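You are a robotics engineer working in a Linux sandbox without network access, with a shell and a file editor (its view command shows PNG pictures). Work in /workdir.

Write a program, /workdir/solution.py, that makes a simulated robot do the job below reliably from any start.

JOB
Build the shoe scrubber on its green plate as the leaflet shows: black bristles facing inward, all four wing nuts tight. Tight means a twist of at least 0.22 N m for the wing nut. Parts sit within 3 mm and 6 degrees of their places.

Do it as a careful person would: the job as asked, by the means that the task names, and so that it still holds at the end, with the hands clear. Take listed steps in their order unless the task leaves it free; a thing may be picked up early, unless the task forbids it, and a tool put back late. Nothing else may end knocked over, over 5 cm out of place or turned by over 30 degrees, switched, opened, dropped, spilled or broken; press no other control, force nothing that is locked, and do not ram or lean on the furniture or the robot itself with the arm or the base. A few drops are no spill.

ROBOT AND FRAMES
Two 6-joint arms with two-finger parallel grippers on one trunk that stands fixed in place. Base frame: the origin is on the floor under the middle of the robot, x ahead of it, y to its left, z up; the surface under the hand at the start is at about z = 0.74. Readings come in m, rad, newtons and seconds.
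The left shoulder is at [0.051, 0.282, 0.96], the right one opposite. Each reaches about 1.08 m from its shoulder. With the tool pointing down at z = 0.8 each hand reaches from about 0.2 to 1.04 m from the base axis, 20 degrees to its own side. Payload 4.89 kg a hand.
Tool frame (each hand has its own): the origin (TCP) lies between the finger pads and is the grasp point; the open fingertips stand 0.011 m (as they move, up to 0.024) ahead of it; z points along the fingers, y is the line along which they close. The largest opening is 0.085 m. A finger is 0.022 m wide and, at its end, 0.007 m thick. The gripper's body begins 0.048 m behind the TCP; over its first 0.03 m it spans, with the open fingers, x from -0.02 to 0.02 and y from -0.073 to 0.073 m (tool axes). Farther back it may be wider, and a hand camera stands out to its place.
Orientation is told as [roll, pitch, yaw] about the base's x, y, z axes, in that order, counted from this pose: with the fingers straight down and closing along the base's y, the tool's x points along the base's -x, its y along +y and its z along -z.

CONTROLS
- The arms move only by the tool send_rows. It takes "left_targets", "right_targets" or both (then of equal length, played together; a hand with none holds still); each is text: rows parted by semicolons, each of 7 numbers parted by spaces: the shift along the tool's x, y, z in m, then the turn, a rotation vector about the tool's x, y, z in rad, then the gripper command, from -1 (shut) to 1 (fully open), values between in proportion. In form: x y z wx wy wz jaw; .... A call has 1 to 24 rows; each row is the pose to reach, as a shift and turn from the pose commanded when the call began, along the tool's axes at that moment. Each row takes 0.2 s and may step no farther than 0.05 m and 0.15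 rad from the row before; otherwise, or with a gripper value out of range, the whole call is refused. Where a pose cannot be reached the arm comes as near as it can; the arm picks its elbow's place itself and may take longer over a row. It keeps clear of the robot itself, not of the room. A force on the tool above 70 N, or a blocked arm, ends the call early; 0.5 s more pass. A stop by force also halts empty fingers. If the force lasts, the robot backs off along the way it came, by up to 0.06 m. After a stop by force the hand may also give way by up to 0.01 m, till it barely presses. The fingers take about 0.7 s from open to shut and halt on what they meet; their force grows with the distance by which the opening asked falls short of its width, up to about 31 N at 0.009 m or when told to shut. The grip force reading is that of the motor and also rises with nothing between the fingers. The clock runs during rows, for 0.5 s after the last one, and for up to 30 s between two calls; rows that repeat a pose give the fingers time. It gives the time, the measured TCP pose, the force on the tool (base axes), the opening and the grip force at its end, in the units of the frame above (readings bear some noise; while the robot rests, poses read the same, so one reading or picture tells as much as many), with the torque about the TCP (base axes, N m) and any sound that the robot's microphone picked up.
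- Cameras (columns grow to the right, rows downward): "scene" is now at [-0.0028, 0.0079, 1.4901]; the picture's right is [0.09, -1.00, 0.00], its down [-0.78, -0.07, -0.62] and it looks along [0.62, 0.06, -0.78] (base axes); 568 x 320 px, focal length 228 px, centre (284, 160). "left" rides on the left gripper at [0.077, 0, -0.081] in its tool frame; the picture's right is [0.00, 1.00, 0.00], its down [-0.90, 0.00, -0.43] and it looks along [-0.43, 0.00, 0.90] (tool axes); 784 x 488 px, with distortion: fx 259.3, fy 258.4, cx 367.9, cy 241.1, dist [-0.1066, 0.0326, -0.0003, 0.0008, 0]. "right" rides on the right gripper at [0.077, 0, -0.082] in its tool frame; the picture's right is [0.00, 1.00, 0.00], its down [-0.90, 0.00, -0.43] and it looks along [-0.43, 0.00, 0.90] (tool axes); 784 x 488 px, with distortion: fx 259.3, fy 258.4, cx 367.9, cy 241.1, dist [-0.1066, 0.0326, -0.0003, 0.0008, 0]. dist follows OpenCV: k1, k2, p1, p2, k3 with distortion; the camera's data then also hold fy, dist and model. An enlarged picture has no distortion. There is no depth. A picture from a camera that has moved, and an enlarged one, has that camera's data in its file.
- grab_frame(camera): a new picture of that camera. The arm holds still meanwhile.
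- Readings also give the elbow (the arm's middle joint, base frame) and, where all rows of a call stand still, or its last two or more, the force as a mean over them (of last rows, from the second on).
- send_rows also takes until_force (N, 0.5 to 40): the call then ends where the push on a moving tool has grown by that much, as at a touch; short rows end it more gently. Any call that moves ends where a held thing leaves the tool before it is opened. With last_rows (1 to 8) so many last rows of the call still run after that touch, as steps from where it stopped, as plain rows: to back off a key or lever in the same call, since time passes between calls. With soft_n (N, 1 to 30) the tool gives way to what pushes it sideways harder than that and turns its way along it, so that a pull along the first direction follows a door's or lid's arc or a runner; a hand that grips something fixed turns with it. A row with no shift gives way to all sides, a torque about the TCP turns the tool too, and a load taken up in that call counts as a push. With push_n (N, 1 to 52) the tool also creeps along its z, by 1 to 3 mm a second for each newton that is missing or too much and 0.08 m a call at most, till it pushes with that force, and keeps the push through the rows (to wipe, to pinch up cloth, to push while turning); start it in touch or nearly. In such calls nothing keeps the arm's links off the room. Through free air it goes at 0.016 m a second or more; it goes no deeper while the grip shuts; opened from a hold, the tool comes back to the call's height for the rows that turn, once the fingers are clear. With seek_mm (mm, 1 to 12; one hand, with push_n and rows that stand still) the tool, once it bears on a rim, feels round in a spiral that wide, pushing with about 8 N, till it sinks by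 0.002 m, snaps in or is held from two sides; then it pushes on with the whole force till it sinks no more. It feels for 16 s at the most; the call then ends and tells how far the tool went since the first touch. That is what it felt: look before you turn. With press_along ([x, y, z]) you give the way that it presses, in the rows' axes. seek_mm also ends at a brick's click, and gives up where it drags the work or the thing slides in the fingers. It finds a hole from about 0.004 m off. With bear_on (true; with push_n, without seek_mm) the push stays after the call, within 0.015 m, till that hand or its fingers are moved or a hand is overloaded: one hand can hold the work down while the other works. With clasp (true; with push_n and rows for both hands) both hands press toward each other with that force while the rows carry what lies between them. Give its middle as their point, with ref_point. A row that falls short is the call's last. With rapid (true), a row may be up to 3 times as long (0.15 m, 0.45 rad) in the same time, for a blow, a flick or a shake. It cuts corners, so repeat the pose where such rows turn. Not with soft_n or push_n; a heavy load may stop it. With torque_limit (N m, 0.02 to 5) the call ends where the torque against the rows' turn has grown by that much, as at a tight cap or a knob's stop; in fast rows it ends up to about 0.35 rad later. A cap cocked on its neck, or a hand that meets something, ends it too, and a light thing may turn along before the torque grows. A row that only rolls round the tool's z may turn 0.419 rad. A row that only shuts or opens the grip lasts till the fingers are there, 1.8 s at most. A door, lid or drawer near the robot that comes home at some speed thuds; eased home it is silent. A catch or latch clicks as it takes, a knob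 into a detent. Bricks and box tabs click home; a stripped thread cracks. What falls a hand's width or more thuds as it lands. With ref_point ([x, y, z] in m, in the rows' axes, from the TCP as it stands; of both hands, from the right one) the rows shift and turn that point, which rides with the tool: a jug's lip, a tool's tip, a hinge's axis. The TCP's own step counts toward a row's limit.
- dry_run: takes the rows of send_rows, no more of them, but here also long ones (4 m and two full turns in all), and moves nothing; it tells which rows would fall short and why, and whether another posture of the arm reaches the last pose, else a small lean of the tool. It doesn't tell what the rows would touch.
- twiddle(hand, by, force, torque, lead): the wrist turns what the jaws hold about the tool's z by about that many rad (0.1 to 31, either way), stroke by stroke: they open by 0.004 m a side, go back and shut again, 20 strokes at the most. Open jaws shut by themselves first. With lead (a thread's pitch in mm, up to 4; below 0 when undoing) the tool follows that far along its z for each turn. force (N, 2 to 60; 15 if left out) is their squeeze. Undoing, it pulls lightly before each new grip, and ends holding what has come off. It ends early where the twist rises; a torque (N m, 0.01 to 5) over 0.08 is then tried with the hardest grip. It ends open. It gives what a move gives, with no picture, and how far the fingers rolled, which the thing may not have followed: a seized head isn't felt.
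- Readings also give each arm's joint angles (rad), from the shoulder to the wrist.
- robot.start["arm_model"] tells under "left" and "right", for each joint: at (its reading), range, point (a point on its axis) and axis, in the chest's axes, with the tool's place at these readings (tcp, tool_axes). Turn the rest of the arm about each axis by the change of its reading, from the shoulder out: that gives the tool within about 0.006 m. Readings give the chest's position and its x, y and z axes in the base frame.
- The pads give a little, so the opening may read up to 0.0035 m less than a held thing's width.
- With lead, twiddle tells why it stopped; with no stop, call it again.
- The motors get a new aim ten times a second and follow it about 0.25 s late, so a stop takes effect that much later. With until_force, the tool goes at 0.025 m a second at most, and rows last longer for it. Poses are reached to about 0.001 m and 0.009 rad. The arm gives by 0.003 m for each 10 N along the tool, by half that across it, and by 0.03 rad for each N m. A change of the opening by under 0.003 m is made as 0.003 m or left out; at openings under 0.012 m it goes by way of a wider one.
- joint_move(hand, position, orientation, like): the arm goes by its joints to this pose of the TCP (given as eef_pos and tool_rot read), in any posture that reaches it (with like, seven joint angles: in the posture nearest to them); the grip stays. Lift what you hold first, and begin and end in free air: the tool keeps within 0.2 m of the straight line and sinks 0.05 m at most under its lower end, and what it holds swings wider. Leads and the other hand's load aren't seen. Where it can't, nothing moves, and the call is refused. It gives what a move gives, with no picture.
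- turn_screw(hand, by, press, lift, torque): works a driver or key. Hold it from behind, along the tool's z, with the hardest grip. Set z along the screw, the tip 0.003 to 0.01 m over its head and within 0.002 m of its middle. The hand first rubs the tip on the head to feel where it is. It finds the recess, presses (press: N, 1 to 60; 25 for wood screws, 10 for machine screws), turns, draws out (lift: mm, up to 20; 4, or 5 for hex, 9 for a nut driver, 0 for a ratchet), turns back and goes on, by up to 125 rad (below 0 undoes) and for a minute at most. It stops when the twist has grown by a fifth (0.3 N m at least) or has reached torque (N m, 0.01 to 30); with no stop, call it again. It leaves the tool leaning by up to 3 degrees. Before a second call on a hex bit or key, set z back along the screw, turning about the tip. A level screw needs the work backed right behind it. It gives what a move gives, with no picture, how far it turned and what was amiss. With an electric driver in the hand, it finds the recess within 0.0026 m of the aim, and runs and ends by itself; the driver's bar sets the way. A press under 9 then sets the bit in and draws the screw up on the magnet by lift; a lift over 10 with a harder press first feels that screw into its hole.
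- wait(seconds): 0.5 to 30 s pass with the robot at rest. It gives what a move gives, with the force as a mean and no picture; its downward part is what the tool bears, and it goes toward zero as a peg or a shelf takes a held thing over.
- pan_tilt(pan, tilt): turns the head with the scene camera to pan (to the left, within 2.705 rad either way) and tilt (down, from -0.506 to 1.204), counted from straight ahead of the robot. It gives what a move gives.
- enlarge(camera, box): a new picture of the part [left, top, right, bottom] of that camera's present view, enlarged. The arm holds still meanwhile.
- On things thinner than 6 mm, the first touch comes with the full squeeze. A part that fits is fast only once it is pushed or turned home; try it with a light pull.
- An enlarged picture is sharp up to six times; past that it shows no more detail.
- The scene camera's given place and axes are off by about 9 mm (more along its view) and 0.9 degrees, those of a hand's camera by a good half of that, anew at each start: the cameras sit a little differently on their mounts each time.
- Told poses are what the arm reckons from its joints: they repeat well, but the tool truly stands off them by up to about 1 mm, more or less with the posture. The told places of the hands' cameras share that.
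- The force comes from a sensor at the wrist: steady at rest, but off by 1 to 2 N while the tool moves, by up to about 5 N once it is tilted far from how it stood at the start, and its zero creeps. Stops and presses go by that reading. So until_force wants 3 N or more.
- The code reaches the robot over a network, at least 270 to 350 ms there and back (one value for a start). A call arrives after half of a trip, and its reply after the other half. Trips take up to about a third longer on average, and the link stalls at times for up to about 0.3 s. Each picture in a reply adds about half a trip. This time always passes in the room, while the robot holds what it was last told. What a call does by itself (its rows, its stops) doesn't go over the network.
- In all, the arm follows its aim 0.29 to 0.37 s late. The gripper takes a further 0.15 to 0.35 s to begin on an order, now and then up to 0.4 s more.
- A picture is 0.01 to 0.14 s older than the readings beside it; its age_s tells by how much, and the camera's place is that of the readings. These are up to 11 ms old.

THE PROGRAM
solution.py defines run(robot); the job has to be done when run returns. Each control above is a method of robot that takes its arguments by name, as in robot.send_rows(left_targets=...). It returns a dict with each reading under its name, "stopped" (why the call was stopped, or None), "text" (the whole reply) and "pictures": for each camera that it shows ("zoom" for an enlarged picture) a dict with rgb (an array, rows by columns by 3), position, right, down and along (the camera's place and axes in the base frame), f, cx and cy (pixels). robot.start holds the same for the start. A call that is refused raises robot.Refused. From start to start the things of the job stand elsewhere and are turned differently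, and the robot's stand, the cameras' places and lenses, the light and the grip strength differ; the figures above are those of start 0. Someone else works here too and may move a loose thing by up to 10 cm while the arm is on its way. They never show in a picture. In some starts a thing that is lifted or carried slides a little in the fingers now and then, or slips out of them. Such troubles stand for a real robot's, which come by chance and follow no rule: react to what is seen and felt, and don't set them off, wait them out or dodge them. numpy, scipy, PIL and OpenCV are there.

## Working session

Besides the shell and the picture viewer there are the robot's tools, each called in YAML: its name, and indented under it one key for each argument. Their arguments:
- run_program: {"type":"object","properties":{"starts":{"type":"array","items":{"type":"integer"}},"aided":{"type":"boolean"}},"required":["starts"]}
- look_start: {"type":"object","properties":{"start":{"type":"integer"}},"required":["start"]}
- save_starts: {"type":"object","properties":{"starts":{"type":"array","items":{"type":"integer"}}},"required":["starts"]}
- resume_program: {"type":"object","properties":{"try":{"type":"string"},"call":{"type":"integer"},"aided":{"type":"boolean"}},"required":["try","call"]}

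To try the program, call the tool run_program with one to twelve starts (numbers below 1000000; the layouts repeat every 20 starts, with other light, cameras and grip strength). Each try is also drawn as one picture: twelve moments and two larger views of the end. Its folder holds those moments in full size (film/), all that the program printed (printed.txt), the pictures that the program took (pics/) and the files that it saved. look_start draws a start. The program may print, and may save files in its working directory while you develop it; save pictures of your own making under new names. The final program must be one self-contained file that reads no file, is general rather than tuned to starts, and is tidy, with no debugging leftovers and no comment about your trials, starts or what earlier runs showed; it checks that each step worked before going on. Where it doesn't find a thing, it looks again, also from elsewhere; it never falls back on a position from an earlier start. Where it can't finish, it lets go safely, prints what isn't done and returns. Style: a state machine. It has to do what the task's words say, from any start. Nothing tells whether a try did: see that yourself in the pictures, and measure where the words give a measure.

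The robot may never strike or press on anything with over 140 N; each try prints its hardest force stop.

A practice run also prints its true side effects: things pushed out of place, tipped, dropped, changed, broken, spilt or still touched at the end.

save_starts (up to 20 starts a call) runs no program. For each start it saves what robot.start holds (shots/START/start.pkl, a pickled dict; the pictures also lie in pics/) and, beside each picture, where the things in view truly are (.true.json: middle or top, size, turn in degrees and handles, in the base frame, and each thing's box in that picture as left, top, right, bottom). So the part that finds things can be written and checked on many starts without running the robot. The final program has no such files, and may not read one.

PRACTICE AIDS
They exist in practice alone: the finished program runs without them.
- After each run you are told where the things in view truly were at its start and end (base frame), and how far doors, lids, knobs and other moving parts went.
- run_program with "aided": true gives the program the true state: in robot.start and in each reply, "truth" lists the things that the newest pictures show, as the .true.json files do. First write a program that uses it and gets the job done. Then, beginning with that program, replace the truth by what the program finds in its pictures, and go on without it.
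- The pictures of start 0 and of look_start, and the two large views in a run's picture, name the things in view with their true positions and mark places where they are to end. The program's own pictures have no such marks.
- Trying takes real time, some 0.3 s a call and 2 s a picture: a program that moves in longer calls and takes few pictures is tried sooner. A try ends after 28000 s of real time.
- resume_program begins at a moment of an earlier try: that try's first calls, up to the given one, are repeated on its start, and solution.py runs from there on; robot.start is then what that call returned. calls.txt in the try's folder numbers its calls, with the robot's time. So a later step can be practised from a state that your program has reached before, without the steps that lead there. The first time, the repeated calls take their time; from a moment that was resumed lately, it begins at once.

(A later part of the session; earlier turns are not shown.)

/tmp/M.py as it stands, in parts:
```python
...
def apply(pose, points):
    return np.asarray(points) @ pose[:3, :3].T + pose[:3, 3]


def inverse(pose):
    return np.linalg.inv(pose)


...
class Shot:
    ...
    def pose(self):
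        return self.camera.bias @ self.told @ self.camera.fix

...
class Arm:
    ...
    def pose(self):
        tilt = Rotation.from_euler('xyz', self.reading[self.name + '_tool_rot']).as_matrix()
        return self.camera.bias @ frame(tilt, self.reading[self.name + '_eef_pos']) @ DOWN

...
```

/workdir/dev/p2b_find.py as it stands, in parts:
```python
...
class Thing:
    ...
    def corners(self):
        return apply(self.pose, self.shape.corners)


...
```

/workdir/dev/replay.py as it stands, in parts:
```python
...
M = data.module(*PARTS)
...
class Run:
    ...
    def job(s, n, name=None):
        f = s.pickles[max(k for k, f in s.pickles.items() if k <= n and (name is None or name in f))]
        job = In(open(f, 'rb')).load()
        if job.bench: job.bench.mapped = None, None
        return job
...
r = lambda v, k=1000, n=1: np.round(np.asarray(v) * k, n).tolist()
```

```bash
cd /workdir; cat dev/replay.py; sed -n 1,260p dev/p1_shapes.py
```

```text
"""Offline access to the pictures and pickles of a dev run."""
import glob, json, pickle, os, re, numpy as np, cv2, data
PARTS = 'p1_shapes p2_vision p2b_find p3_arm p4_plan p4b_bench p5_job'.split()
M = data.module(*PARTS)
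SHARED = list(M.SHAPES.values()) + [g for d in (M.GRIPS, M.SPARE_GRIPS) for v in d.values() for g in v]
class In(pickle.Unpickler):
    def persistent_load(s, k): return None if k in ('robot', 'none') else getattr(M, k) if isinstance(k, str) else SHARED[k]
class Run:
    def __init__(s, name):
        s.dir = '/workdir/runs/' + name
        calls = [l.split() for l in open(s.dir + '/calls.txt')]
        nums = [int(c[0]) for c in calls if c[3] in ('enlarge', 'grab_frame')]
        files = [f for f in sorted(glob.glob(s.dir + '/pics/*.png'), key=lambda f: int(os.path.basename(f).split('_')[0])) if not os.path.basename(f).startswith('000')]
        s.pics = dict(zip(nums[-len(files):], files))
        s.pickles = {int(os.path.basename(f).split('_')[1]): f for f in sorted(glob.glob(s.dir + '/s_*.pkl'))}
    def tagged(s, tag): return [int(os.path.basename(f).split('_')[1]) for f in sorted(glob.glob(s.dir + '/o_*_%s.jpg' % tag))]
    def job(s, n, name=None):
        f = s.pickles[max(k for k, f in s.pickles.items() if k <= n and (name is None or name in f))]
        job = In(open(f, 'rb')).load()
        if job.bench: job.bench.mapped = None, None
        return job
    def shot(s, n, arm, width=None):
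        p = json.load(open(s.pics[n][:-3] + 'json')); p['rgb'] = cv2.imread(s.pics[n])[..., ::-1]
        shot = M.Shot(p, arm.camera)
        shot.tool = arm.camera.bias @ shot.told @ M.inverse(arm.mount)
        if width is not None: shot.screens = [(M.gripper_outline(round(width * 1000)), shot.tool)]
        return shot
r = lambda v, k=1000, n=1: np.round(np.asarray(v) * k, n).tolist()
"""Builds the shoe scrubber: red brushes, scraper bars, sleeves, side brushes, wing nuts.

Poses are 4 x 4 matrices in the base frame, lengths are metres (shapes are drawn in mm).
"""
from contextlib import suppress
from functools import cached_property, lru_cache

import cv2
import numpy as np
from scipy.optimize import least_squares
from scipy.spatial.transform import Rotation

MM = 0.001
PI = np.pi
X, Y, Z = np.eye(3)
TABLE = 0.74


class Trouble(Exception):
    """A step did not go as planned; the state machine decides what to do about it."""


# ---------------------------------------------------------------- poses

def frame(rotation=np.eye(3), place=(0, 0, 0)):
    pose = np.eye(4)
    pose[:3, :3], pose[:3, 3] = rotation, place
    return pose


def shift(*place):
    return frame(place=np.ravel(place))


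def turn(vector):
    return frame(Rotation.from_rotvec(vector).as_matrix())


def apply(pose, points):
    return np.asarray(points) @ pose[:3, :3].T + pose[:3, 3]


def inverse(pose):
    return np.linalg.inv(pose)


def twist(pose):
    """Shift and rotation vector of a pose, as six numbers."""
    return np.r_[pose[:3, 3], Rotation.from_matrix(pose[:3, :3]).as_rotvec()]


def untwist(six):
    return shift(six[:3]) @ turn(six[3:])


def gap(a, b):
    """Distance and angle between two poses."""
    six = twist(inverse(a) @ b)
    return np.linalg.norm(six[:3]), np.linalg.norm(six[3:])


def about(point, vector):
    """A turn about an axis through the point."""
    return shift(point) @ turn(vector) @ shift(-np.asarray(point))


def unit(v):
    return v / np.maximum(np.linalg.norm(v, axis=-1, keepdims=True), 1e-12)


def grid(*axes):
    return np.stack(np.meshgrid(*axes, indexing='ij'), -1).reshape(-1, len(axes))


DOWN = frame(np.diag([-1.0, 1.0, -1.0]))


# ---------------------------------------------------------------- shapes

class Prism:
    """A convex outline (mm, anticlockwise) drawn out from z0 to z1."""

    def __init__(self, outline, z0, z1, colour=None, pose=np.eye(4), smooth=False, sharpness=1.0):
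        self.outline = np.array(outline, float) * MM
        self.z0, self.z1, self.pose = z0 * MM, z1 * MM, pose
        self.colour, self.smooth, self.sharpness = colour, smooth, sharpness
        count = len(self.outline)
        low, high = (np.c_[self.outline, np.full(count, z)] for z in (self.z0, self.z1))
        self.low, self.high = apply(pose, low), apply(pose, high)
        sides = np.cross(unit(np.roll(low, -1, 0) - low), Z)
        self.normals = np.vstack([sides, -Z, Z]) @ pose[:3, :3].T
        self.offsets = np.sum(self.normals * np.vstack([self.low, self.low[0], self.high[0]]), 1)

    def edges(self, step):
        """Rows of point, tangent, both faces' normals, smooth flag and weight."""
        rows, count = [], len(self.outline)
        for i in range(count):
            j = (i + 1) % count
            for a, b, face, smooth in ((self.low[i], self.low[j], count, False),
                                       (self.high[i], self.high[j], count + 1, False),
                                       (self.low[j], self.high[j], j, self.smooth)):
                n = max(1, round(np.linalg.norm(b - a) / step))
                for k in range(n):
                    rows.append(np.r_[a + (b - a) * (k + 0.5) / n, unit(b - a), self.normals[i],
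                                      self.normals[face], smooth, self.sharpness])
        return np.array(rows)

    def faces(self, step):
        """Rows of point and normal, spread over the surface."""
        rows, count = [], len(self.outline)

        def spread(a, b):
            n = max(1, round(np.max(np.abs(b - a)) / step))
            return a + np.multiply.outer((np.arange(n) + 0.5) / n, b - a)
        for i in range(count):
            for p in spread(self.outline[i], self.outline[(i + 1) % count]):
                rows += [np.r_[apply(self.pose, np.r_[p, z]), self.normals[i]]
                         for z in spread(self.z0, self.z1)]
        for p in grid(*map(spread, self.outline.min(0), self.outline.max(0))):
            for z, face in ((self.z0, count), (self.z1, count + 1)):
                point = apply(self.pose, np.r_[p, z])
                if np.all(self.normals @ point - self.offsets < 1e-6):
                    rows.append(np.r_[point, self.normals[face]])
        return np.array(rows)

    def span(self, origins, ways, shrink=0.0):
        """Where the lines origin + t * way enter and leave the prism."""
        rate = ways @ self.normals.T
        rate = np.where(np.abs(rate) < 1e-9, 1e-9, rate)
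        t = (self.offsets - shrink - origins @ self.normals.T) / rate
        return np.where(rate < 0, t, -np.inf).max(1), np.where(rate > 0, t, np.inf).min(1)


def box(x0, x1, y0, y1, z0, z1, colour=None, **more):
    return Prism([(x0, y0), (x1, y0), (x1, y1), (x0, y1)], z0, z1, colour, **more)


def rod(x, y, radius, z0, z1, colour=None, sides=24, **more):
    angles = np.arange(sides) * 2 * PI / sides
    radius = radius * 2 / (1 + np.cos(PI / sides))
    outline = np.c_[x + radius * np.cos(angles), y + radius * np.sin(angles)]
    return Prism(outline, z0, z1, colour, smooth=True, **more)


def ring(x, y, z, radius, facing=1, weight=1.0, count=20):
    """Edge rows of a circle (mm) that lies in a face, such as a hole's rim."""
    angles = (np.arange(count) + 0.5) * 2 * PI / count
    out = np.c_[np.cos(angles), np.sin(angles), np.zeros(count)]
    tail = np.tile(np.r_[facing * Z, facing * Z, 0, weight], (count, 1))
    return np.c_[(np.array([x, y, z]) + radius * out) * MM, np.cross(Z, out), tail]


class Shape:
    """A rigid thing made of prisms, with sample points on its edges and faces."""

    def __init__(self, prisms, rings=(), step=4 * MM):
        self.prisms = prisms
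        self.corners = np.vstack([np.vstack([p.low, p.high]) for p in prisms])
        self.middle = (self.corners.min(0) + self.corners.max(0)) / 2
        self.radius = np.linalg.norm(self.corners - self.middle, axis=1).max()
        edges = np.vstack([p.edges(step) for p in prisms])
        a, b, c = (self.contains(edges[:, :3] + 0.1 * MM * (i * edges[:, 6:9] + j * edges[:, 9:12]))
                   for i, j in ((1, 1), (1, -1), (-1, 1)))
        self.edges = np.vstack([edges[(a == (b | c)) & ~(b & c) | (edges[:, 12] > 0)], *rings])
        faces = [p.faces(1.5 * step) for p in prisms]
        self.faces = np.vstack(faces)
        self.colours = np.concatenate([[p.colour] * len(f) for p, f in zip(prisms, faces)])

    def contains(self, points, margin=0.0):
        return np.any([np.all(points @ p.normals.T - p.offsets < margin, 1) for p in self.prisms], 0)

    def hides(self, points, eye):
        """Which points this shape hides from the eye (all in the shape's frame)."""
        hidden = np.zeros(len(points), bool)
        ways = unit(eye - points)
        near = np.linalg.norm(np.cross(self.middle - points, ways), axis=1) < self.radius
        if near.any():
            points, ways = points[near], ways[near]
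            reach = np.linalg.norm(eye - points, axis=1)
            for prism in self.prisms:
                enter, leave = prism.span(points, ways, 0.15 * MM)
                hidden[near] |= (enter < leave) & (leave > 0) & (enter < reach)
        return hidden


UPRIGHT = turn(X * PI / 2)      # makes a prism's outline stand in the x-z plane
ACROSS = frame(np.array([Y, Z, X]).T)      # the same for the y-z plane
STUDS = [(x, y) for x in (-93, 93) for y in (-83, 83)]
PINS = [(x, y) for x in (0, -50, 50) for y in (-83, 83)]
PLATE_TOP, PIN_TOP, COLLAR_TOP, STUD_TOP = 10, 17, 18, 98
WING = [(6.3, 3.0), (11.5, 4.5), (19.2, 12.3), (19.2, 18.5), (17, 21.4), (11.5, 20.7), (6.3, 11.5)]


def plate_outline():
    arc = np.linspace(0, PI / 2, 5)
    return [(sx * 110 + 10 * np.cos(a + k * PI / 2), sy * 98 + 10 * np.sin(a + k * PI / 2))
            for k, (sx, sy) in enumerate(((1, 1), (-1, 1), (-1, -1), (1, -1))) for a in arc]


SHAPES = {
    'plate': Shape(
        [Prism(plate_outline(), 0, PLATE_TOP, 'green', smooth=True, sharpness=0.3)]
        + [rod(x, y, 11, PLATE_TOP, COLLAR_TOP, 'green', 16, sharpness=0.3) for x, y in STUDS]
        + [rod(x, y, 4, COLLAR_TOP, STUD_TOP - 2.5, 'steel', 16, sharpness=0.6) for x, y in STUDS]
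        + [rod(x, y, 4, PLATE_TOP, PIN_TOP - 2, 'steel', 12, sharpness=0.1) for x, y in PINS],
        [ring(x, y, STUD_TOP, 3) for x, y in STUDS] + [ring(x, y, PIN_TOP, 2.8) for x, y in PINS],
        step=8 * MM),
    'tray': Shape(
        [box(-140, 140, -125, 125, 0, 9, 'board')]
        + [rod(-110, y, 3.5, 9, 21, 'board', 8, sharpness=0.1) for y in (-93, -31, 31, 93)], step=8 * MM),
    'red brush': Shape(
        [box(-71, 71, -16, 16, 0, 20, 'wood', sharpness=0.6), box(-96, -71, -16, 16, 0, 7, 'wood'),
         box(71, 96, -16, 16, 0, 7, 'wood'), box(-66, 66, -13, 13, 20, 40, 'red', sharpness=0.05)],
        [ring(x, 0, z, 4.5, facing) for x in (-83, 83) for z, facing in ((7, 1), (0, -1))]),
    'scraper bar': Shape(
        [box(-106, 106, -10, 10, 0, 4, 'steel'), box(-45, 45, -2, 2, 4, 34, 'steel')],
        [ring(x, 0, z, 4.6, facing) for x in (-93, 93) for z, facing in ((4, 1), (0, -1))]),
    'sleeve': Shape(
        [rod(0, 0, 9.4, 0, 30, 'black', 32)],
        [ring(0, 0, z, 4.6, facing, 0.7) for z, facing in ((30, 1), (0, -1))], step=2 * MM),
    'side brush': Shape(
        [box(-100, 100, -13, 13, 0, 30, 'wood'), box(-65, 65, 13, 40, 4, 26, 'black', sharpness=0.05)],
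        [ring(x, 0, z, 4.6, facing) for x in (-83, 83) for z, facing in ((30, 1), (0, -1))]),
    'wing nut': Shape(
        [rod(0, 0, 7.7, 0, 11.5, 'brass', 32)]
        + [Prism(WING, -1.7, 1.7, 'brass', turn(Z * a) @ UPRIGHT) for a in (0, PI)],
        [ring(0, 0, z, 4.6, facing, 0.5) for z, facing in ((11.5, 1), (0, -1))], step=1.5 * MM),
}


def fingertip(width):
    """How far the fingertips stand ahead of the TCP at this opening."""
    return np.sqrt(0.0575 ** 2 - (width / 2 - 0.0055) ** 2) - 0.033


@lru_cache(maxsize=None)
def gripper(opening):
    """Prisms of the fingers and of the rest of the hand at this opening (whole mm)."""
    half, tip = opening / 2, fingertip(opening * MM) / MM
    pad = [(-11, tip - 37.5), (11, tip - 37.5), (11, tip - 3), (8, tip), (-8, tip), (-11, tip - 3)]
    elbow = (66 + half / 10, -60 - 0.7 * half)
    link = [(half, tip - 39), (min(half, 10), -75), (elbow[0], elbow[1] - 8), elbow,
            (half + 33, tip - 43), (half + 14, tip - 37)]
    link = cv2.convexHull(np.float32(link))[:, 0]
    fingers, hand = [], []
    for side in (np.eye(4), turn(Z * PI)):
        fingers.append(Prism(pad, -half - 7, -half, pose=side @ UPRIGHT))
        fingers.append(box(-7, 7, half + 7, half + 14, tip - 38, tip - 6, pose=side))
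        hand.append(Prism(link, -17, 17, pose=side @ ACROSS))
    camera = [(65, -93), (75, -115), (100, -103), (90, -81)]
    hand += [box(-20, 20, -36, 36, -100, -47), rod(0, 0, 39, -200, -99, sides=12),
             box(-54, -30, -15, 15, -119, -81), Prism(camera, -14, 14, pose=UPRIGHT)]
    return fingers, hand


@lru_cache(maxsize=None)
def gripper_outline(opening):
    """The part of the hand that stands in its own camera's picture."""
    fingers, hand = gripper(opening)
    return Shape(fingers + hand[:3], step=0.1)
```

```bash
cd /workdir; ls -la runs/019_start14 runs/019_start19 runs/019_start23 | head -40; for s in 14 19 23; do tail -3 runs/019_start$s/log.txt; done; cat dev/p2b_find.py
```

```text
runs/019_start14:
total 3864
drwxr-xr-x  4 agent agent    4096 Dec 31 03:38 .
drwxr-xr-x 46 agent agent    4096 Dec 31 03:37 ..
drwxr-xr-x  2 agent agent    4096 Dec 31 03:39 .link
-rw-r--r--  1 agent agent     543 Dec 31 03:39 log.txt
drwxr-xr-x  2 agent agent    4096 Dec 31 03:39 pics
-rw-r--r--  1 agent agent       0 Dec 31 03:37 printed.txt
-rw-r--r--  1 agent agent 3830462 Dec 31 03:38 s_0038_survey.pkl
-rw-r--r--  1 agent agent  101603 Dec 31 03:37 solution.py

runs/019_start19:
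total 3864
drwxr-xr-x  4 agent agent    4096 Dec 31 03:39 .
drwxr-xr-x 46 agent agent    4096 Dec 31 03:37 ..
drwxr-xr-x  2 agent agent    4096 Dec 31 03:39 .link
-rw-r--r--  1 agent agent     545 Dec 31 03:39 log.txt
drwxr-xr-x  2 agent agent    4096 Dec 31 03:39 pics
-rw-r--r--  1 agent agent       0 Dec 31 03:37 printed.txt
-rw-r--r--  1 agent agent 3830464 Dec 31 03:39 s_0037_survey.pkl
-rw-r--r--  1 agent agent  101603 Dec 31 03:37 solution.py

runs/019_start23:
total 3864
drwxr-xr-x  4 agent agent    4096 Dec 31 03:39 .
drwxr-xr-x 46 agent agent    4096 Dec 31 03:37 ..
drwxr-xr-x  2 agent agent    4096 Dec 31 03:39 .link
-rw-r--r--  1 agent agent     544 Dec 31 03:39 log.txt
drwxr-xr-x  2 agent agent    4096 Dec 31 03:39 pics
-rw-r--r--  1 agent agent       0 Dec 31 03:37 printed.txt
-rw-r--r--  1 agent agent 3830469 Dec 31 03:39 s_0037_survey.pkl
-rw-r--r--  1 agent agent  101603 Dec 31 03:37 solution.py
  calibrate 6 fix [5.2, -4.2, -11.3, 6.0, 4.0, 1.6] [590.6, -2.3, 740.2, 0.0, 0.0, 1532.2] misfit 0.4
survey #38 t=87 cpu=2
  plate share 0.78 moved [2.4] [0.0, -0.7, -0.0] at [588.0, -1.0, 788.0] tilt 0 err [0.3, -0.2, -1.3] true tilt 0
  calibrate 6 fix [0.6, -7.5, 3.3, -10.9, -9.9, 7.8] [616.8, 111.0, 740.2, 0.0, 0.0, 123.1] misfit 0.34
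survey #37 t=85 cpu=2
  plate share 0.83 moved [-1.9] [0.4, -0.1, -0.0] at [615.0, 111.0, 788.0] tilt 0 err [0.2, 0.1, -1.3] true tilt 0
  calibrate 6 fix [-0.8, 1.7, -2.5, -8.1, 6.6, -0.6] [635.5, 57.9, 739.8, 0.0, 0.0, 1670.2] misfit 0.36
survey #37 t=85 cpu=2
  plate share 0.85 moved [-2.9] [0.5, 0.0, 0.0] at [636.0, 57.0, 788.0] tilt 0 err [-0.5, -0.2, -1.2] true tilt 0


# ---------------------------------------------------------------- finding things

class Thing:
    def __init__(self, kind, pose):
        self.kind, self.shape, self.pose = kind, SHAPES[kind], pose
        self.failures, self.doubted = 0, False

    @property
    def middle(self):
        return apply(self.pose, self.shape.middle)

    @property
    def corners(self):
        return apply(self.pose, self.shape.corners)


def screens_of(things, but=None):
    return [(thing.shape, thing.pose) for thing in things if thing is not but and thing.kind != 'tray']


def top_of(things, places):
    """The height of the table or of the highest of the things at each place."""
    tops = np.full(len(places), TABLE)
    for thing in things:
        for prism in thing.shape.prisms:
            corners = apply(thing.pose, np.vstack([prism.low, prism.high]))[:, :2]
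            near = np.all((places[:, :2] > corners.min(0)) & (places[:, :2] < corners.max(0)), 1)
            enter, leave = prism.span(apply(inverse(thing.pose), places[near] * (1, 1, 0)), thing.pose[2:3, :3])
            tops[near] = np.maximum(tops[near], np.where(enter < leave, leave, 0))
    return tops


# The ways a part can lie, as turns from upright.
RESTS = {
    'red brush': [turn(a * PI / 2 * X) for a in range(4)],
    'side brush': [turn(a * PI / 2 * X) for a in range(4)],
    'scraper bar': [turn(a * X) for a in (0, 1.83, -1.83)],
    'sleeve': [turn(a * PI / 2 * X) for a in range(2)],
    'wing nut': [turn(a * X) for a in (0, PI / 2, 2.15, PI)],
}
TELLTALES = {'side brush': 'black', 'red brush': 'red', 'wing nut': 'brass', 'sleeve': 'black', 'scraper bar': 'steel'}
SMALL = ('sleeve', 'wing nut')


def resting(kind, rotation, place, level):
    """The pose of a thing, turned so, that touches a level with its middle over the place."""
    shape = SHAPES[kind]
    pose = rotation @ shift(-shape.middle)
    return shift(*place[:2], level - apply(pose, shape.corners)[:, 2].min()) @ pose


def rested(kind, pose):
    """The same pose, levelled where it is within the pictures' error of a way to rest."""
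    middle = SHAPES[kind].middle
    if kind == 'sleeve':
        pose = pose @ about(middle, PI * X * (pose[2, 2] < 0))
        pose = pose @ turn(-np.arctan2(pose[2, 0], pose[2, 1]) * Z * (pose[2, 2] < 0.9))
    for rest in RESTS[kind]:
        for up in (rest[2, :3], rest[2, :3] * (1, -1, 1)):
            if up @ pose[2, :3] > np.cos(0.035 if kind == 'scraper bar' else 0.06):
                return pose @ about(middle, np.cross(up, pose[2, :3]))
    return pose


def covered(shot, screens, grow):
    """The pixels that the hand and the known things take up."""
    mask = np.zeros(shot.rgb.shape[:2], np.uint8)
    for shape, pose in (*shot.screens, *screens):
        for prism in shape.prisms:
            pixels = np.clip(shot.project(apply(pose, np.vstack([prism.low, prism.high]))), -9000, 9000)
            cv2.fillConvexPoly(mask, cv2.convexHull(np.int32(pixels + 0.5)), 1)
    return cv2.dilate(mask, np.ones((2 * grow + 1,) * 2, np.uint8)) > 0


def blobs(kind, shot, masks, known):
    """Where patches of a kind's colour lie outside the masking things: place, direction and room for search."""
    shape, size = SHAPES[kind], shot.table_pixel
    mask = shot.masks[TELLTALES[kind]] & ~covered(shot, screens_of(masks), round(2.5 * MM / size))
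    width = round((2 if kind == 'wing nut' else 7) * MM / size) | 1
    mask = cv2.morphologyEx(mask, cv2.MORPH_CLOSE, np.ones((5, 5)))
    mask = cv2.morphologyEx(mask, cv2.MORPH_OPEN, np.ones((width, width)))
    least, most = {'wing nut': (80, 3000), 'sleeve': (120, 4000)}.get(kind, (1400, 20000))
    count, labels, stats, _ = cv2.connectedComponentsWithStats(mask)
    for k in range(1, count):
        if least < stats[k, 4] * (size / MM) ** 2 < most:
            pixels = np.argwhere(labels == k)[:, ::-1]
            ray = shot.on_level(np.tile(pixels.mean(0), (45, 1)), TABLE + np.arange(88, -1, -2)[:, None] * MM)
            level = ray[np.argmax(ray[:, 2] < top_of(known, ray) + MM), 2]
            points = shot.on_level(pixels, level + min(shape.middle[2], 0.02))
            spreads, axes = np.linalg.eigh(np.cov(points[:, :2].T))
            yield points.mean(0), np.arctan2(axes[1, 1], axes[0, 1]), np.sqrt(12 * spreads[::-1])


def streaks(shot, known):
    """Long straight edges beside grey that no known thing explains, told as blobs tells its patches."""
    busy = covered(shot, screens_of(known), 3)
    for tray in (thing for thing in known if thing.kind == 'tray'):
        rim = np.int32(shot.project(apply(tray.pose, tray.shape.prisms[0].high)))
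        busy |= cv2.polylines(np.zeros(busy.shape, np.uint8), [np.clip(rim, -9000, 9000)], True, 1, 7) > 0
    grey = np.uint8(np.clip(128 + 250 * (shot.tones[..., 2] - np.median(shot.tones[..., 2])) / 2, 0, 255))
    lines = cv2.createLineSegmentDetector().detect(grey)[0]
    plain = cv2.dilate(shot.masks['steel'] & ~shot.masks['table'], np.ones((5, 5)))
    for ends in () if lines is None else lines.reshape(-1, 2, 2):
        a, b = shot.on_level(ends, TABLE + 0.012)
        along = np.linspace(a, b, 20)
        if (0.04 < np.linalg.norm(b - a) < 0.225 and look_up(shot, busy, along).mean() < 0.4
                and look_up(shot, plain, along).mean() > 0.5):
            yield (a + b) / 2, np.arctan2(*(b - a)[1::-1]), np.array([np.linalg.norm(b - a), 0])


def settle(kind, pose, shots, screens, doubt=(0.004,) * 3 + (0.1,) * 3):
    """Fits a thing from a rough pose; returns its pose and how well the pictures bear it out (0 to 1)."""
    pose, share = fit(SHAPES[kind], pose, shots, doubt, screens=screens)
    return pose, share * likeness(SHAPES[kind], pose, shots, screens)[0]


def still_there(thing, shots, others):
    """Whether the pictures show a thing where it was, or do not show that place."""
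    pose, quality = settle(thing.kind, thing.pose, shots, screens_of(others))
    if quality > 0.55:
        thing.pose = rested(thing.kind, pose)
    return quality > 0.55 or likeness(thing.shape, thing.pose, shots, screens_of(others))[1] < 10


def identify(kind, clue, shots, known):
    """The likeliest pose of a thing of this kind at a clue, and how well the pictures bear it out."""
    place, way, (length, breadth) = clue
    shape, screens = SHAPES[kind], screens_of(known)
    if kind in SMALL:
        yaws = np.arange(0, PI if kind == 'sleeve' else 2 * PI, PI / 12)
        reach = [np.arange(-r, r, 0.0015) for r in (max(0.009, v / 2 - 0.005) for v in (length, breadth))]
    else:
        yaws = way + (np.array([0, -0.025, 0.025]) if kind == 'scraper bar' else
                      np.array([0, -0.05, 0.05, -0.1, 0.1]) if length > 2.2 * breadth else np.arange(0, PI, 0.06))
        along = (0.23 - length) / 2 if kind == 'scraper bar' else 0.012 + abs(length - 0.135) / 2
        reach = [np.arange(-along, along, 0.0025), np.arange(-0.027, 0.027, 0.0015)]
    shifts = apply(turn(way * Z), grid(*reach, [0]))
    ends = place + np.outer([-1, 1], [np.cos(way), np.sin(way), 0]) * shape.radius
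    shots = [shot for shot in shots if shot.sees(np.linspace(*ends, 5)).sum() > 1]
    if not shots:
        return None, 0
    best = max(shots, key=lambda shot: shot.sees(np.linspace(*ends, 9)).sum()
               - np.linalg.norm((place - shot.told[:3, 3])[:2]))
    levels, counts = np.unique(top_of(known, place + shifts).round(3), return_counts=True)
    levels = levels[np.argsort(-counts)[:2]]
    poses = [resting(kind, turn(yaw * Z) @ rest, place, level) for level in levels
             for k, rest in enumerate(RESTS[kind]) for yaw in (yaws[:1] if (kind, k) == ('sleeve', 0) else yaws)]
    tries = [settle(kind, pose, shots, screens) for score, pose in search(shape, poses, shifts, best, 4) if score > 0.2]
    return max(tries, key=lambda pair: pair[1], default=(None, 0))


def examine(thing, shots, known):
    """A roughly known thing's pose from close views, and how well they bear it out."""
    kind, middle = thing.kind, thing.shape.middle
    size = {'scraper bar': (0.21, 0), 'sleeve': (0, 0), 'wing nut': (0, 0)}.get(kind, (0.135, 0))
    tries = [settle(kind, thing.pose @ about(middle, roll * X), shots, screens_of(known)) for roll in (0, 0.17, -0.17)]
    tries.append(identify(kind, (thing.middle, np.arctan2(*thing.pose[1::-1, 0]), size), shots, known))
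    tries = [(rested(kind, pose), quality) for pose, quality in tries if quality > 0]
    return max(tries, key=lambda pair: pair[1] + 0.04 * (pair[0][2, 2] > 0.9999), default=(thing.pose, 0))


MAP_X, MAP_Y = np.arange(0.1, 1.3, 0.004), np.arange(-0.8, 0.85, 0.004)


def top_view(shots, colours, level):
    """For each colour, a map of the level: 1 where the sharpest pictures show it, nan where none looks."""
    places, votes, total = grid(MAP_X, MAP_Y, [level]), 0, 0
    for shot in shots:
        weight = look_up(shot, ~covered(shot, (), 4), places) / shot.table_pixel ** 2
        votes = votes + weight * np.array([look_up(shot, shot.masks[name], places) for name in colours])
        total = total + weight
    return (votes / np.where(total > 0, total, np.nan)).reshape(len(colours), len(MAP_X), -1)


def find_boards(kind, shots, screens=()):
    """The plates or trays that the pictures show as large patches of their colour."""
    shape, found = SHAPES[kind], []
    mask = np.uint8(top_view(shots, [shape.prisms[0].colour], TABLE + 0.009)[0] > 0.45)
    mask = cv2.morphologyEx(cv2.morphologyEx(mask, cv2.MORPH_OPEN, np.ones((2, 2))), cv2.MORPH_CLOSE, np.ones((7, 7)))
    for contour in cv2.findContours(mask, cv2.RETR_EXTERNAL, cv2.CHAIN_APPROX_SIMPLE)[0]:
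        middle, sides, angle = cv2.minAreaRect(np.float32([(MAP_X[i], MAP_Y[j]) for j, i in contour[:, 0]]))
        if min(sides) < 0.18 or max(sides) > 0.36:
            continue
        tries = []
        for yaw, size in ((np.radians(angle), sides), (np.radians(angle + 90), sides[::-1])):
            if kind == 'plate' or abs(np.cos(yaw)) > 0.7:
                rough = shift(*middle, TABLE) @ turn(((yaw + PI / 2) % PI - PI / 2) * Z)
                excess = np.array(size) / 2 - shape.corners.max(0)[:2]
                tries += [fit(shape, rough @ shift(corner), shots, (0.01, 0.01, 2e-4, 1e-3, 1e-3, 0.05),
                              screens=screens, reaches=(8, 6, 4, 2.5, 1.5, 1, 0.7))
                          for corner in grid(*[(-v, v) if abs(v) > 0.005 else (0,) for v in excess], [0])]
        pose, share = max(tries, key=lambda pair: pair[1])
        if share > 0.35:
            found.append(Thing(kind, pose))
    return found


def overlaps(thing, others):
    """Whether a thing would take up the same room as one of the others."""
    points = apply(thing.pose, thing.shape.faces[:, :3])
    return any(other.shape.contains(apply(inverse(other.pose), points), 0.002).mean() > 0.25 for other in others
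               if other.kind != 'tray' and np.linalg.norm(other.middle - thing.middle) < other.shape.radius + 0.02)


def find(kind, shots, known, allowed, most):
    """Up to so many further things of a kind, in places that are allowed; at last also on top of other things."""
    found, tried, guesses = [], [], []
    for everywhere, least in ((False, 0.7), (False, 0.7), (False, 0.7), (True, 0.7), (True, 0.55)):
        masks = [thing for thing in known + found
                 if not everywhere or thing.kind == 'tray' or TELLTALES.get(thing.kind) == TELLTALES[kind]]
        clues = [clue for shot in shots for clue in (streaks(shot, masks) if kind == 'scraper bar'
                                                     else blobs(kind, shot, masks, known)) if allowed(clue[0])]
        for clue in sorted(clues, key=lambda clue: -clue[2][0]):
            if (any(np.linalg.norm(clue[0] - place) < 0.006 for place in tried)
                    or any(thing.shape.contains(apply(inverse(thing.pose), [clue[0]]), 0.012)[0]
                           for quality, thing in guesses if quality > 0.7 and thing not in found)):
                continue
            tried.append(clue[0])
            pose, quality = identify(kind, clue, shots, known + found)
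            if quality > 0.55:
                guesses.append((quality, Thing(kind, rested(kind, pose))))
        for quality, thing in sorted(guesses, key=lambda pair: -pair[0]):
            if len(found) < most and quality > least and not overlaps(thing, known + found):
                found.append(thing)
        if len(found) == most:
            break
    return found


def find_on_posts(seat, plate, shots, known):
    """A part that has slid down over the seat's pins or studs by itself, in a list; else an empty one."""
    shape, poses = SHAPES[seat.kind], seat.poses(plate)[:12 if seat.kind == 'wing nut' else 1]
    heights = np.outer(np.arange(0, seat.drop, 0.002), Z)
    tries = [settle(seat.kind, pose, shots, screens_of(known))
             for shot in shots for score, pose in search(shape, poses, heights, shot, 1) if score > 0.3]
    pose, quality = max(tries, key=lambda pair: pair[1], default=(None, 0))
    return [Thing(seat.kind, pose)] if quality > 0.55 and not overlaps(Thing(seat.kind, pose), known[1:]) else []
```

```bash
cd /workdir; free -m; cat /sys/fs/cgroup/memory.max /sys/fs/cgroup/memory.peak 2>/dev/null; cat /sys/fs/cgroup/memory.events 2>/dev/null; df -h /workdir | tail -1; du -sh runs; ls -la runs/019_start14/.link runs/019_start14/pics | head -30; ls -la --time-style=full-iso runs/019_start8/log.txt runs/019_start20/log.txt runs/019_start13/log.txt; grep -h "^finish\|^recover" runs/019_start*/log.txt | awk '{print $3,$4}' | tail -5
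```

```text
               total        used        free      shared  buff/cache   available
Mem:            3984         304        3762          13          82        3679
Swap:              0           0           0
/dev/vda        252G  4.1G   78G   5% /
2.5G	runs
runs/019_start14/.link:
total 492
drwxr-xr-x 2 agent agent 4096 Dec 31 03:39 .
drwxr-xr-x 4 agent agent 4096 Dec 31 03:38 ..
-rw-r--r-- 1 agent agent 5487 Jan  1  1970 answer0
-rw-r--r-- 1 agent agent 4026 Jan  1  1970 answer1
-rw-r--r-- 1 agent agent 2491 Jan  1  1970 answer10
-rw-r--r-- 1 agent agent 4012 Jan  1  1970 answer11
-rw-r--r-- 1 agent agent 2491 Jan  1  1970 answer12
-rw-r--r-- 1 agent agent 4022 Jan  1  1970 answer13
-rw-r--r-- 1 agent agent 2491 Jan  1  1970 answer14
-rw-r--r-- 1 agent agent 4028 Jan  1  1970 answer15
-rw-r--r-- 1 agent agent 2491 Jan  1  1970 answer16
-rw-r--r-- 1 agent agent 4012 Jan  1  1970 answer17
-rw-r--r-- 1 agent agent 2491 Jan  1  1970 answer18
-rw-r--r-- 1 agent agent 4030 Jan  1  1970 answer19
-rw-r--r-- 1 agent agent 4024 Jan  1  1970 answer2
-rw-r--r-- 1 agent agent 2491 Jan  1  1970 answer20
-rw-r--r-- 1 agent agent 4184 Jan  1  1970 answer21
-rw-r--r-- 1 agent agent 2491 Jan  1  1970 answer22
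-rw-r--r-- 1 agent agent 4044 Jan  1  1970 answer23
-rw-r--r-- 1 agent agent 4026 Jan  1  1970 answer24
-rw-r--r-- 1 agent agent 4066 Jan  1  1970 answer25
-rw-r--r-- 1 agent agent 4180 Jan  1  1970 answer26
-rw-r--r-- 1 agent agent 2491 Jan  1  1970 answer27
-rw-r--r-- 1 agent agent 2491 Jan  1  1970 answer28
-rw-r--r-- 1 agent agent 4032 Jan  1  1970 answer29
-rw-r--r-- 1 agent agent 3882 Jan  1  1970 answer3
-rw-r--r-- 1 agent agent 2491 Jan  1  1970 answer30
-rw-r--r-- 1 agent agent 4038 Jan  1  1970 answer31
-rw-r--r-- 1 agent agent 54736 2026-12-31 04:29:55.087206840 +0000 runs/019_start13/log.txt
-rw-r--r-- 1 agent agent 59532 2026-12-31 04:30:55.043209032 +0000 runs/019_start20/log.txt
-rw-r--r-- 1 agent agent 62159 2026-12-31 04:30:40.851208513 +0000 runs/019_start8/log.txt
t=2002 cpu=156
t=2048 cpu=158
t=2095 cpu=160
t=2143 cpu=163
t=2189 cpu=165
```

```bash
cd /workdir/dev; cat > t12.py <<'E'
from replay import *
import sys
np.set_printoptions(precision=3, suppress=True, linewidth=150)
for s in (8, 11, 13, 15, 16, 17, 18, 20, 21):
    run = Run('019_start%d' % s); job = run.job(9999)
    for t in job.loose:
        arm = job.arms[1]
        trays = [x for x in job.bench.things if x.kind == 'tray']
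        loc = min((M.apply(M.inverse(x.pose), t.middle) for x in trays), key=np.linalg.norm)
        print(s, t.kind, r(t.middle, 1000, 0), 'axis', t.pose[:3, 2], 'wings', t.pose[:3, 0], 'low', r(t.corners[:, 2].min()), 'in tray', r(loc, 1000, 0))
E
python t12.py
```

```text
8 wing nut [530.0, -206.0, 748.0] axis [ 0.013 -1.     0.017] wings [0.943 0.018 0.332] low 740.2 in tray [-164.0, 63.0, 8.0]
8 wing nut [578.0, -392.0, 757.0] axis [ 0.135  0.991 -0.022] wings [-0.959  0.125 -0.255] low 748.9 in tray [-114.0, -121.0, 17.0]
11 wing nut [619.0, -188.0, 755.0] axis [ 0.312 -0.95  -0.021] wings [0.91  0.292 0.293] low 747.0 in tray [-123.0, 81.0, 15.0]
13 wing nut [578.0, -70.0, 754.0] axis [0.998 0.065 0.021] wings [-0.056  0.949 -0.31 ] low 746.4 in tray [-114.0, 51.0, 14.0]
15 wing nut [545.0, -194.0, 750.0] axis [ 0.544 -0.833  0.098] wings [0.753 0.537 0.38 ] low 741.5 in tray [-147.0, 77.0, 10.0]
15 wing nut [571.0, -289.0, 757.0] axis [-0.16   0.987 -0.012] wings [-0.945 -0.157 -0.287] low 749.0 in tray [-121.0, -18.0, 17.0]
16 wing nut [471.0, -155.0, 758.0] axis [-0.995 -0.06  -0.081] wings [ 0.082 -0.948 -0.308] low 749.7 in tray [-122.0, 65.0, 18.0]
16 wing nut [352.0, -15.0, 749.0] axis [-1.     0.009 -0.004] wings [-0.01  -0.955  0.298] low 741.3 in tray [-241.0, 204.0, 9.0]
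17 wing nut [539.0, -99.0, 756.0] axis [-0.049  0.999 -0.008] wings [-0.952 -0.044  0.302] low 748.4 in tray [-103.0, 22.0, 16.0]
17 wing nut [372.0, 106.0, 747.0] axis [-1.    -0.012  0.013] wings [ 0.007 -0.952 -0.305] low 739.2 in tray [-271.0, 226.0, 7.0]
18 wing nut [468.0, -407.0, 756.0] axis [-0.957  0.286 -0.056] wings [-0.257 -0.917 -0.306] low 748.1 in tray [-125.0, -87.0, 16.0]
18 wing nut [441.0, -293.0, 748.0] axis [-0.737  0.396 -0.547] wings [-0.474 -0.881  0.   ] low 740.8 in tray [-152.0, 27.0, 8.0]
20 wing nut [494.0, -203.0, 748.0] axis [ 0.22  -0.972  0.087] wings [0.894 0.237 0.379] low 739.1 in tray [-148.0, -33.0, 8.0]
21 wing nut [490.0, -205.0, 750.0] axis [-0.496 -0.86  -0.117] wings [ 0.813 -0.508  0.284] low 741.6 in tray [-153.0, 65.0, 10.0]
```

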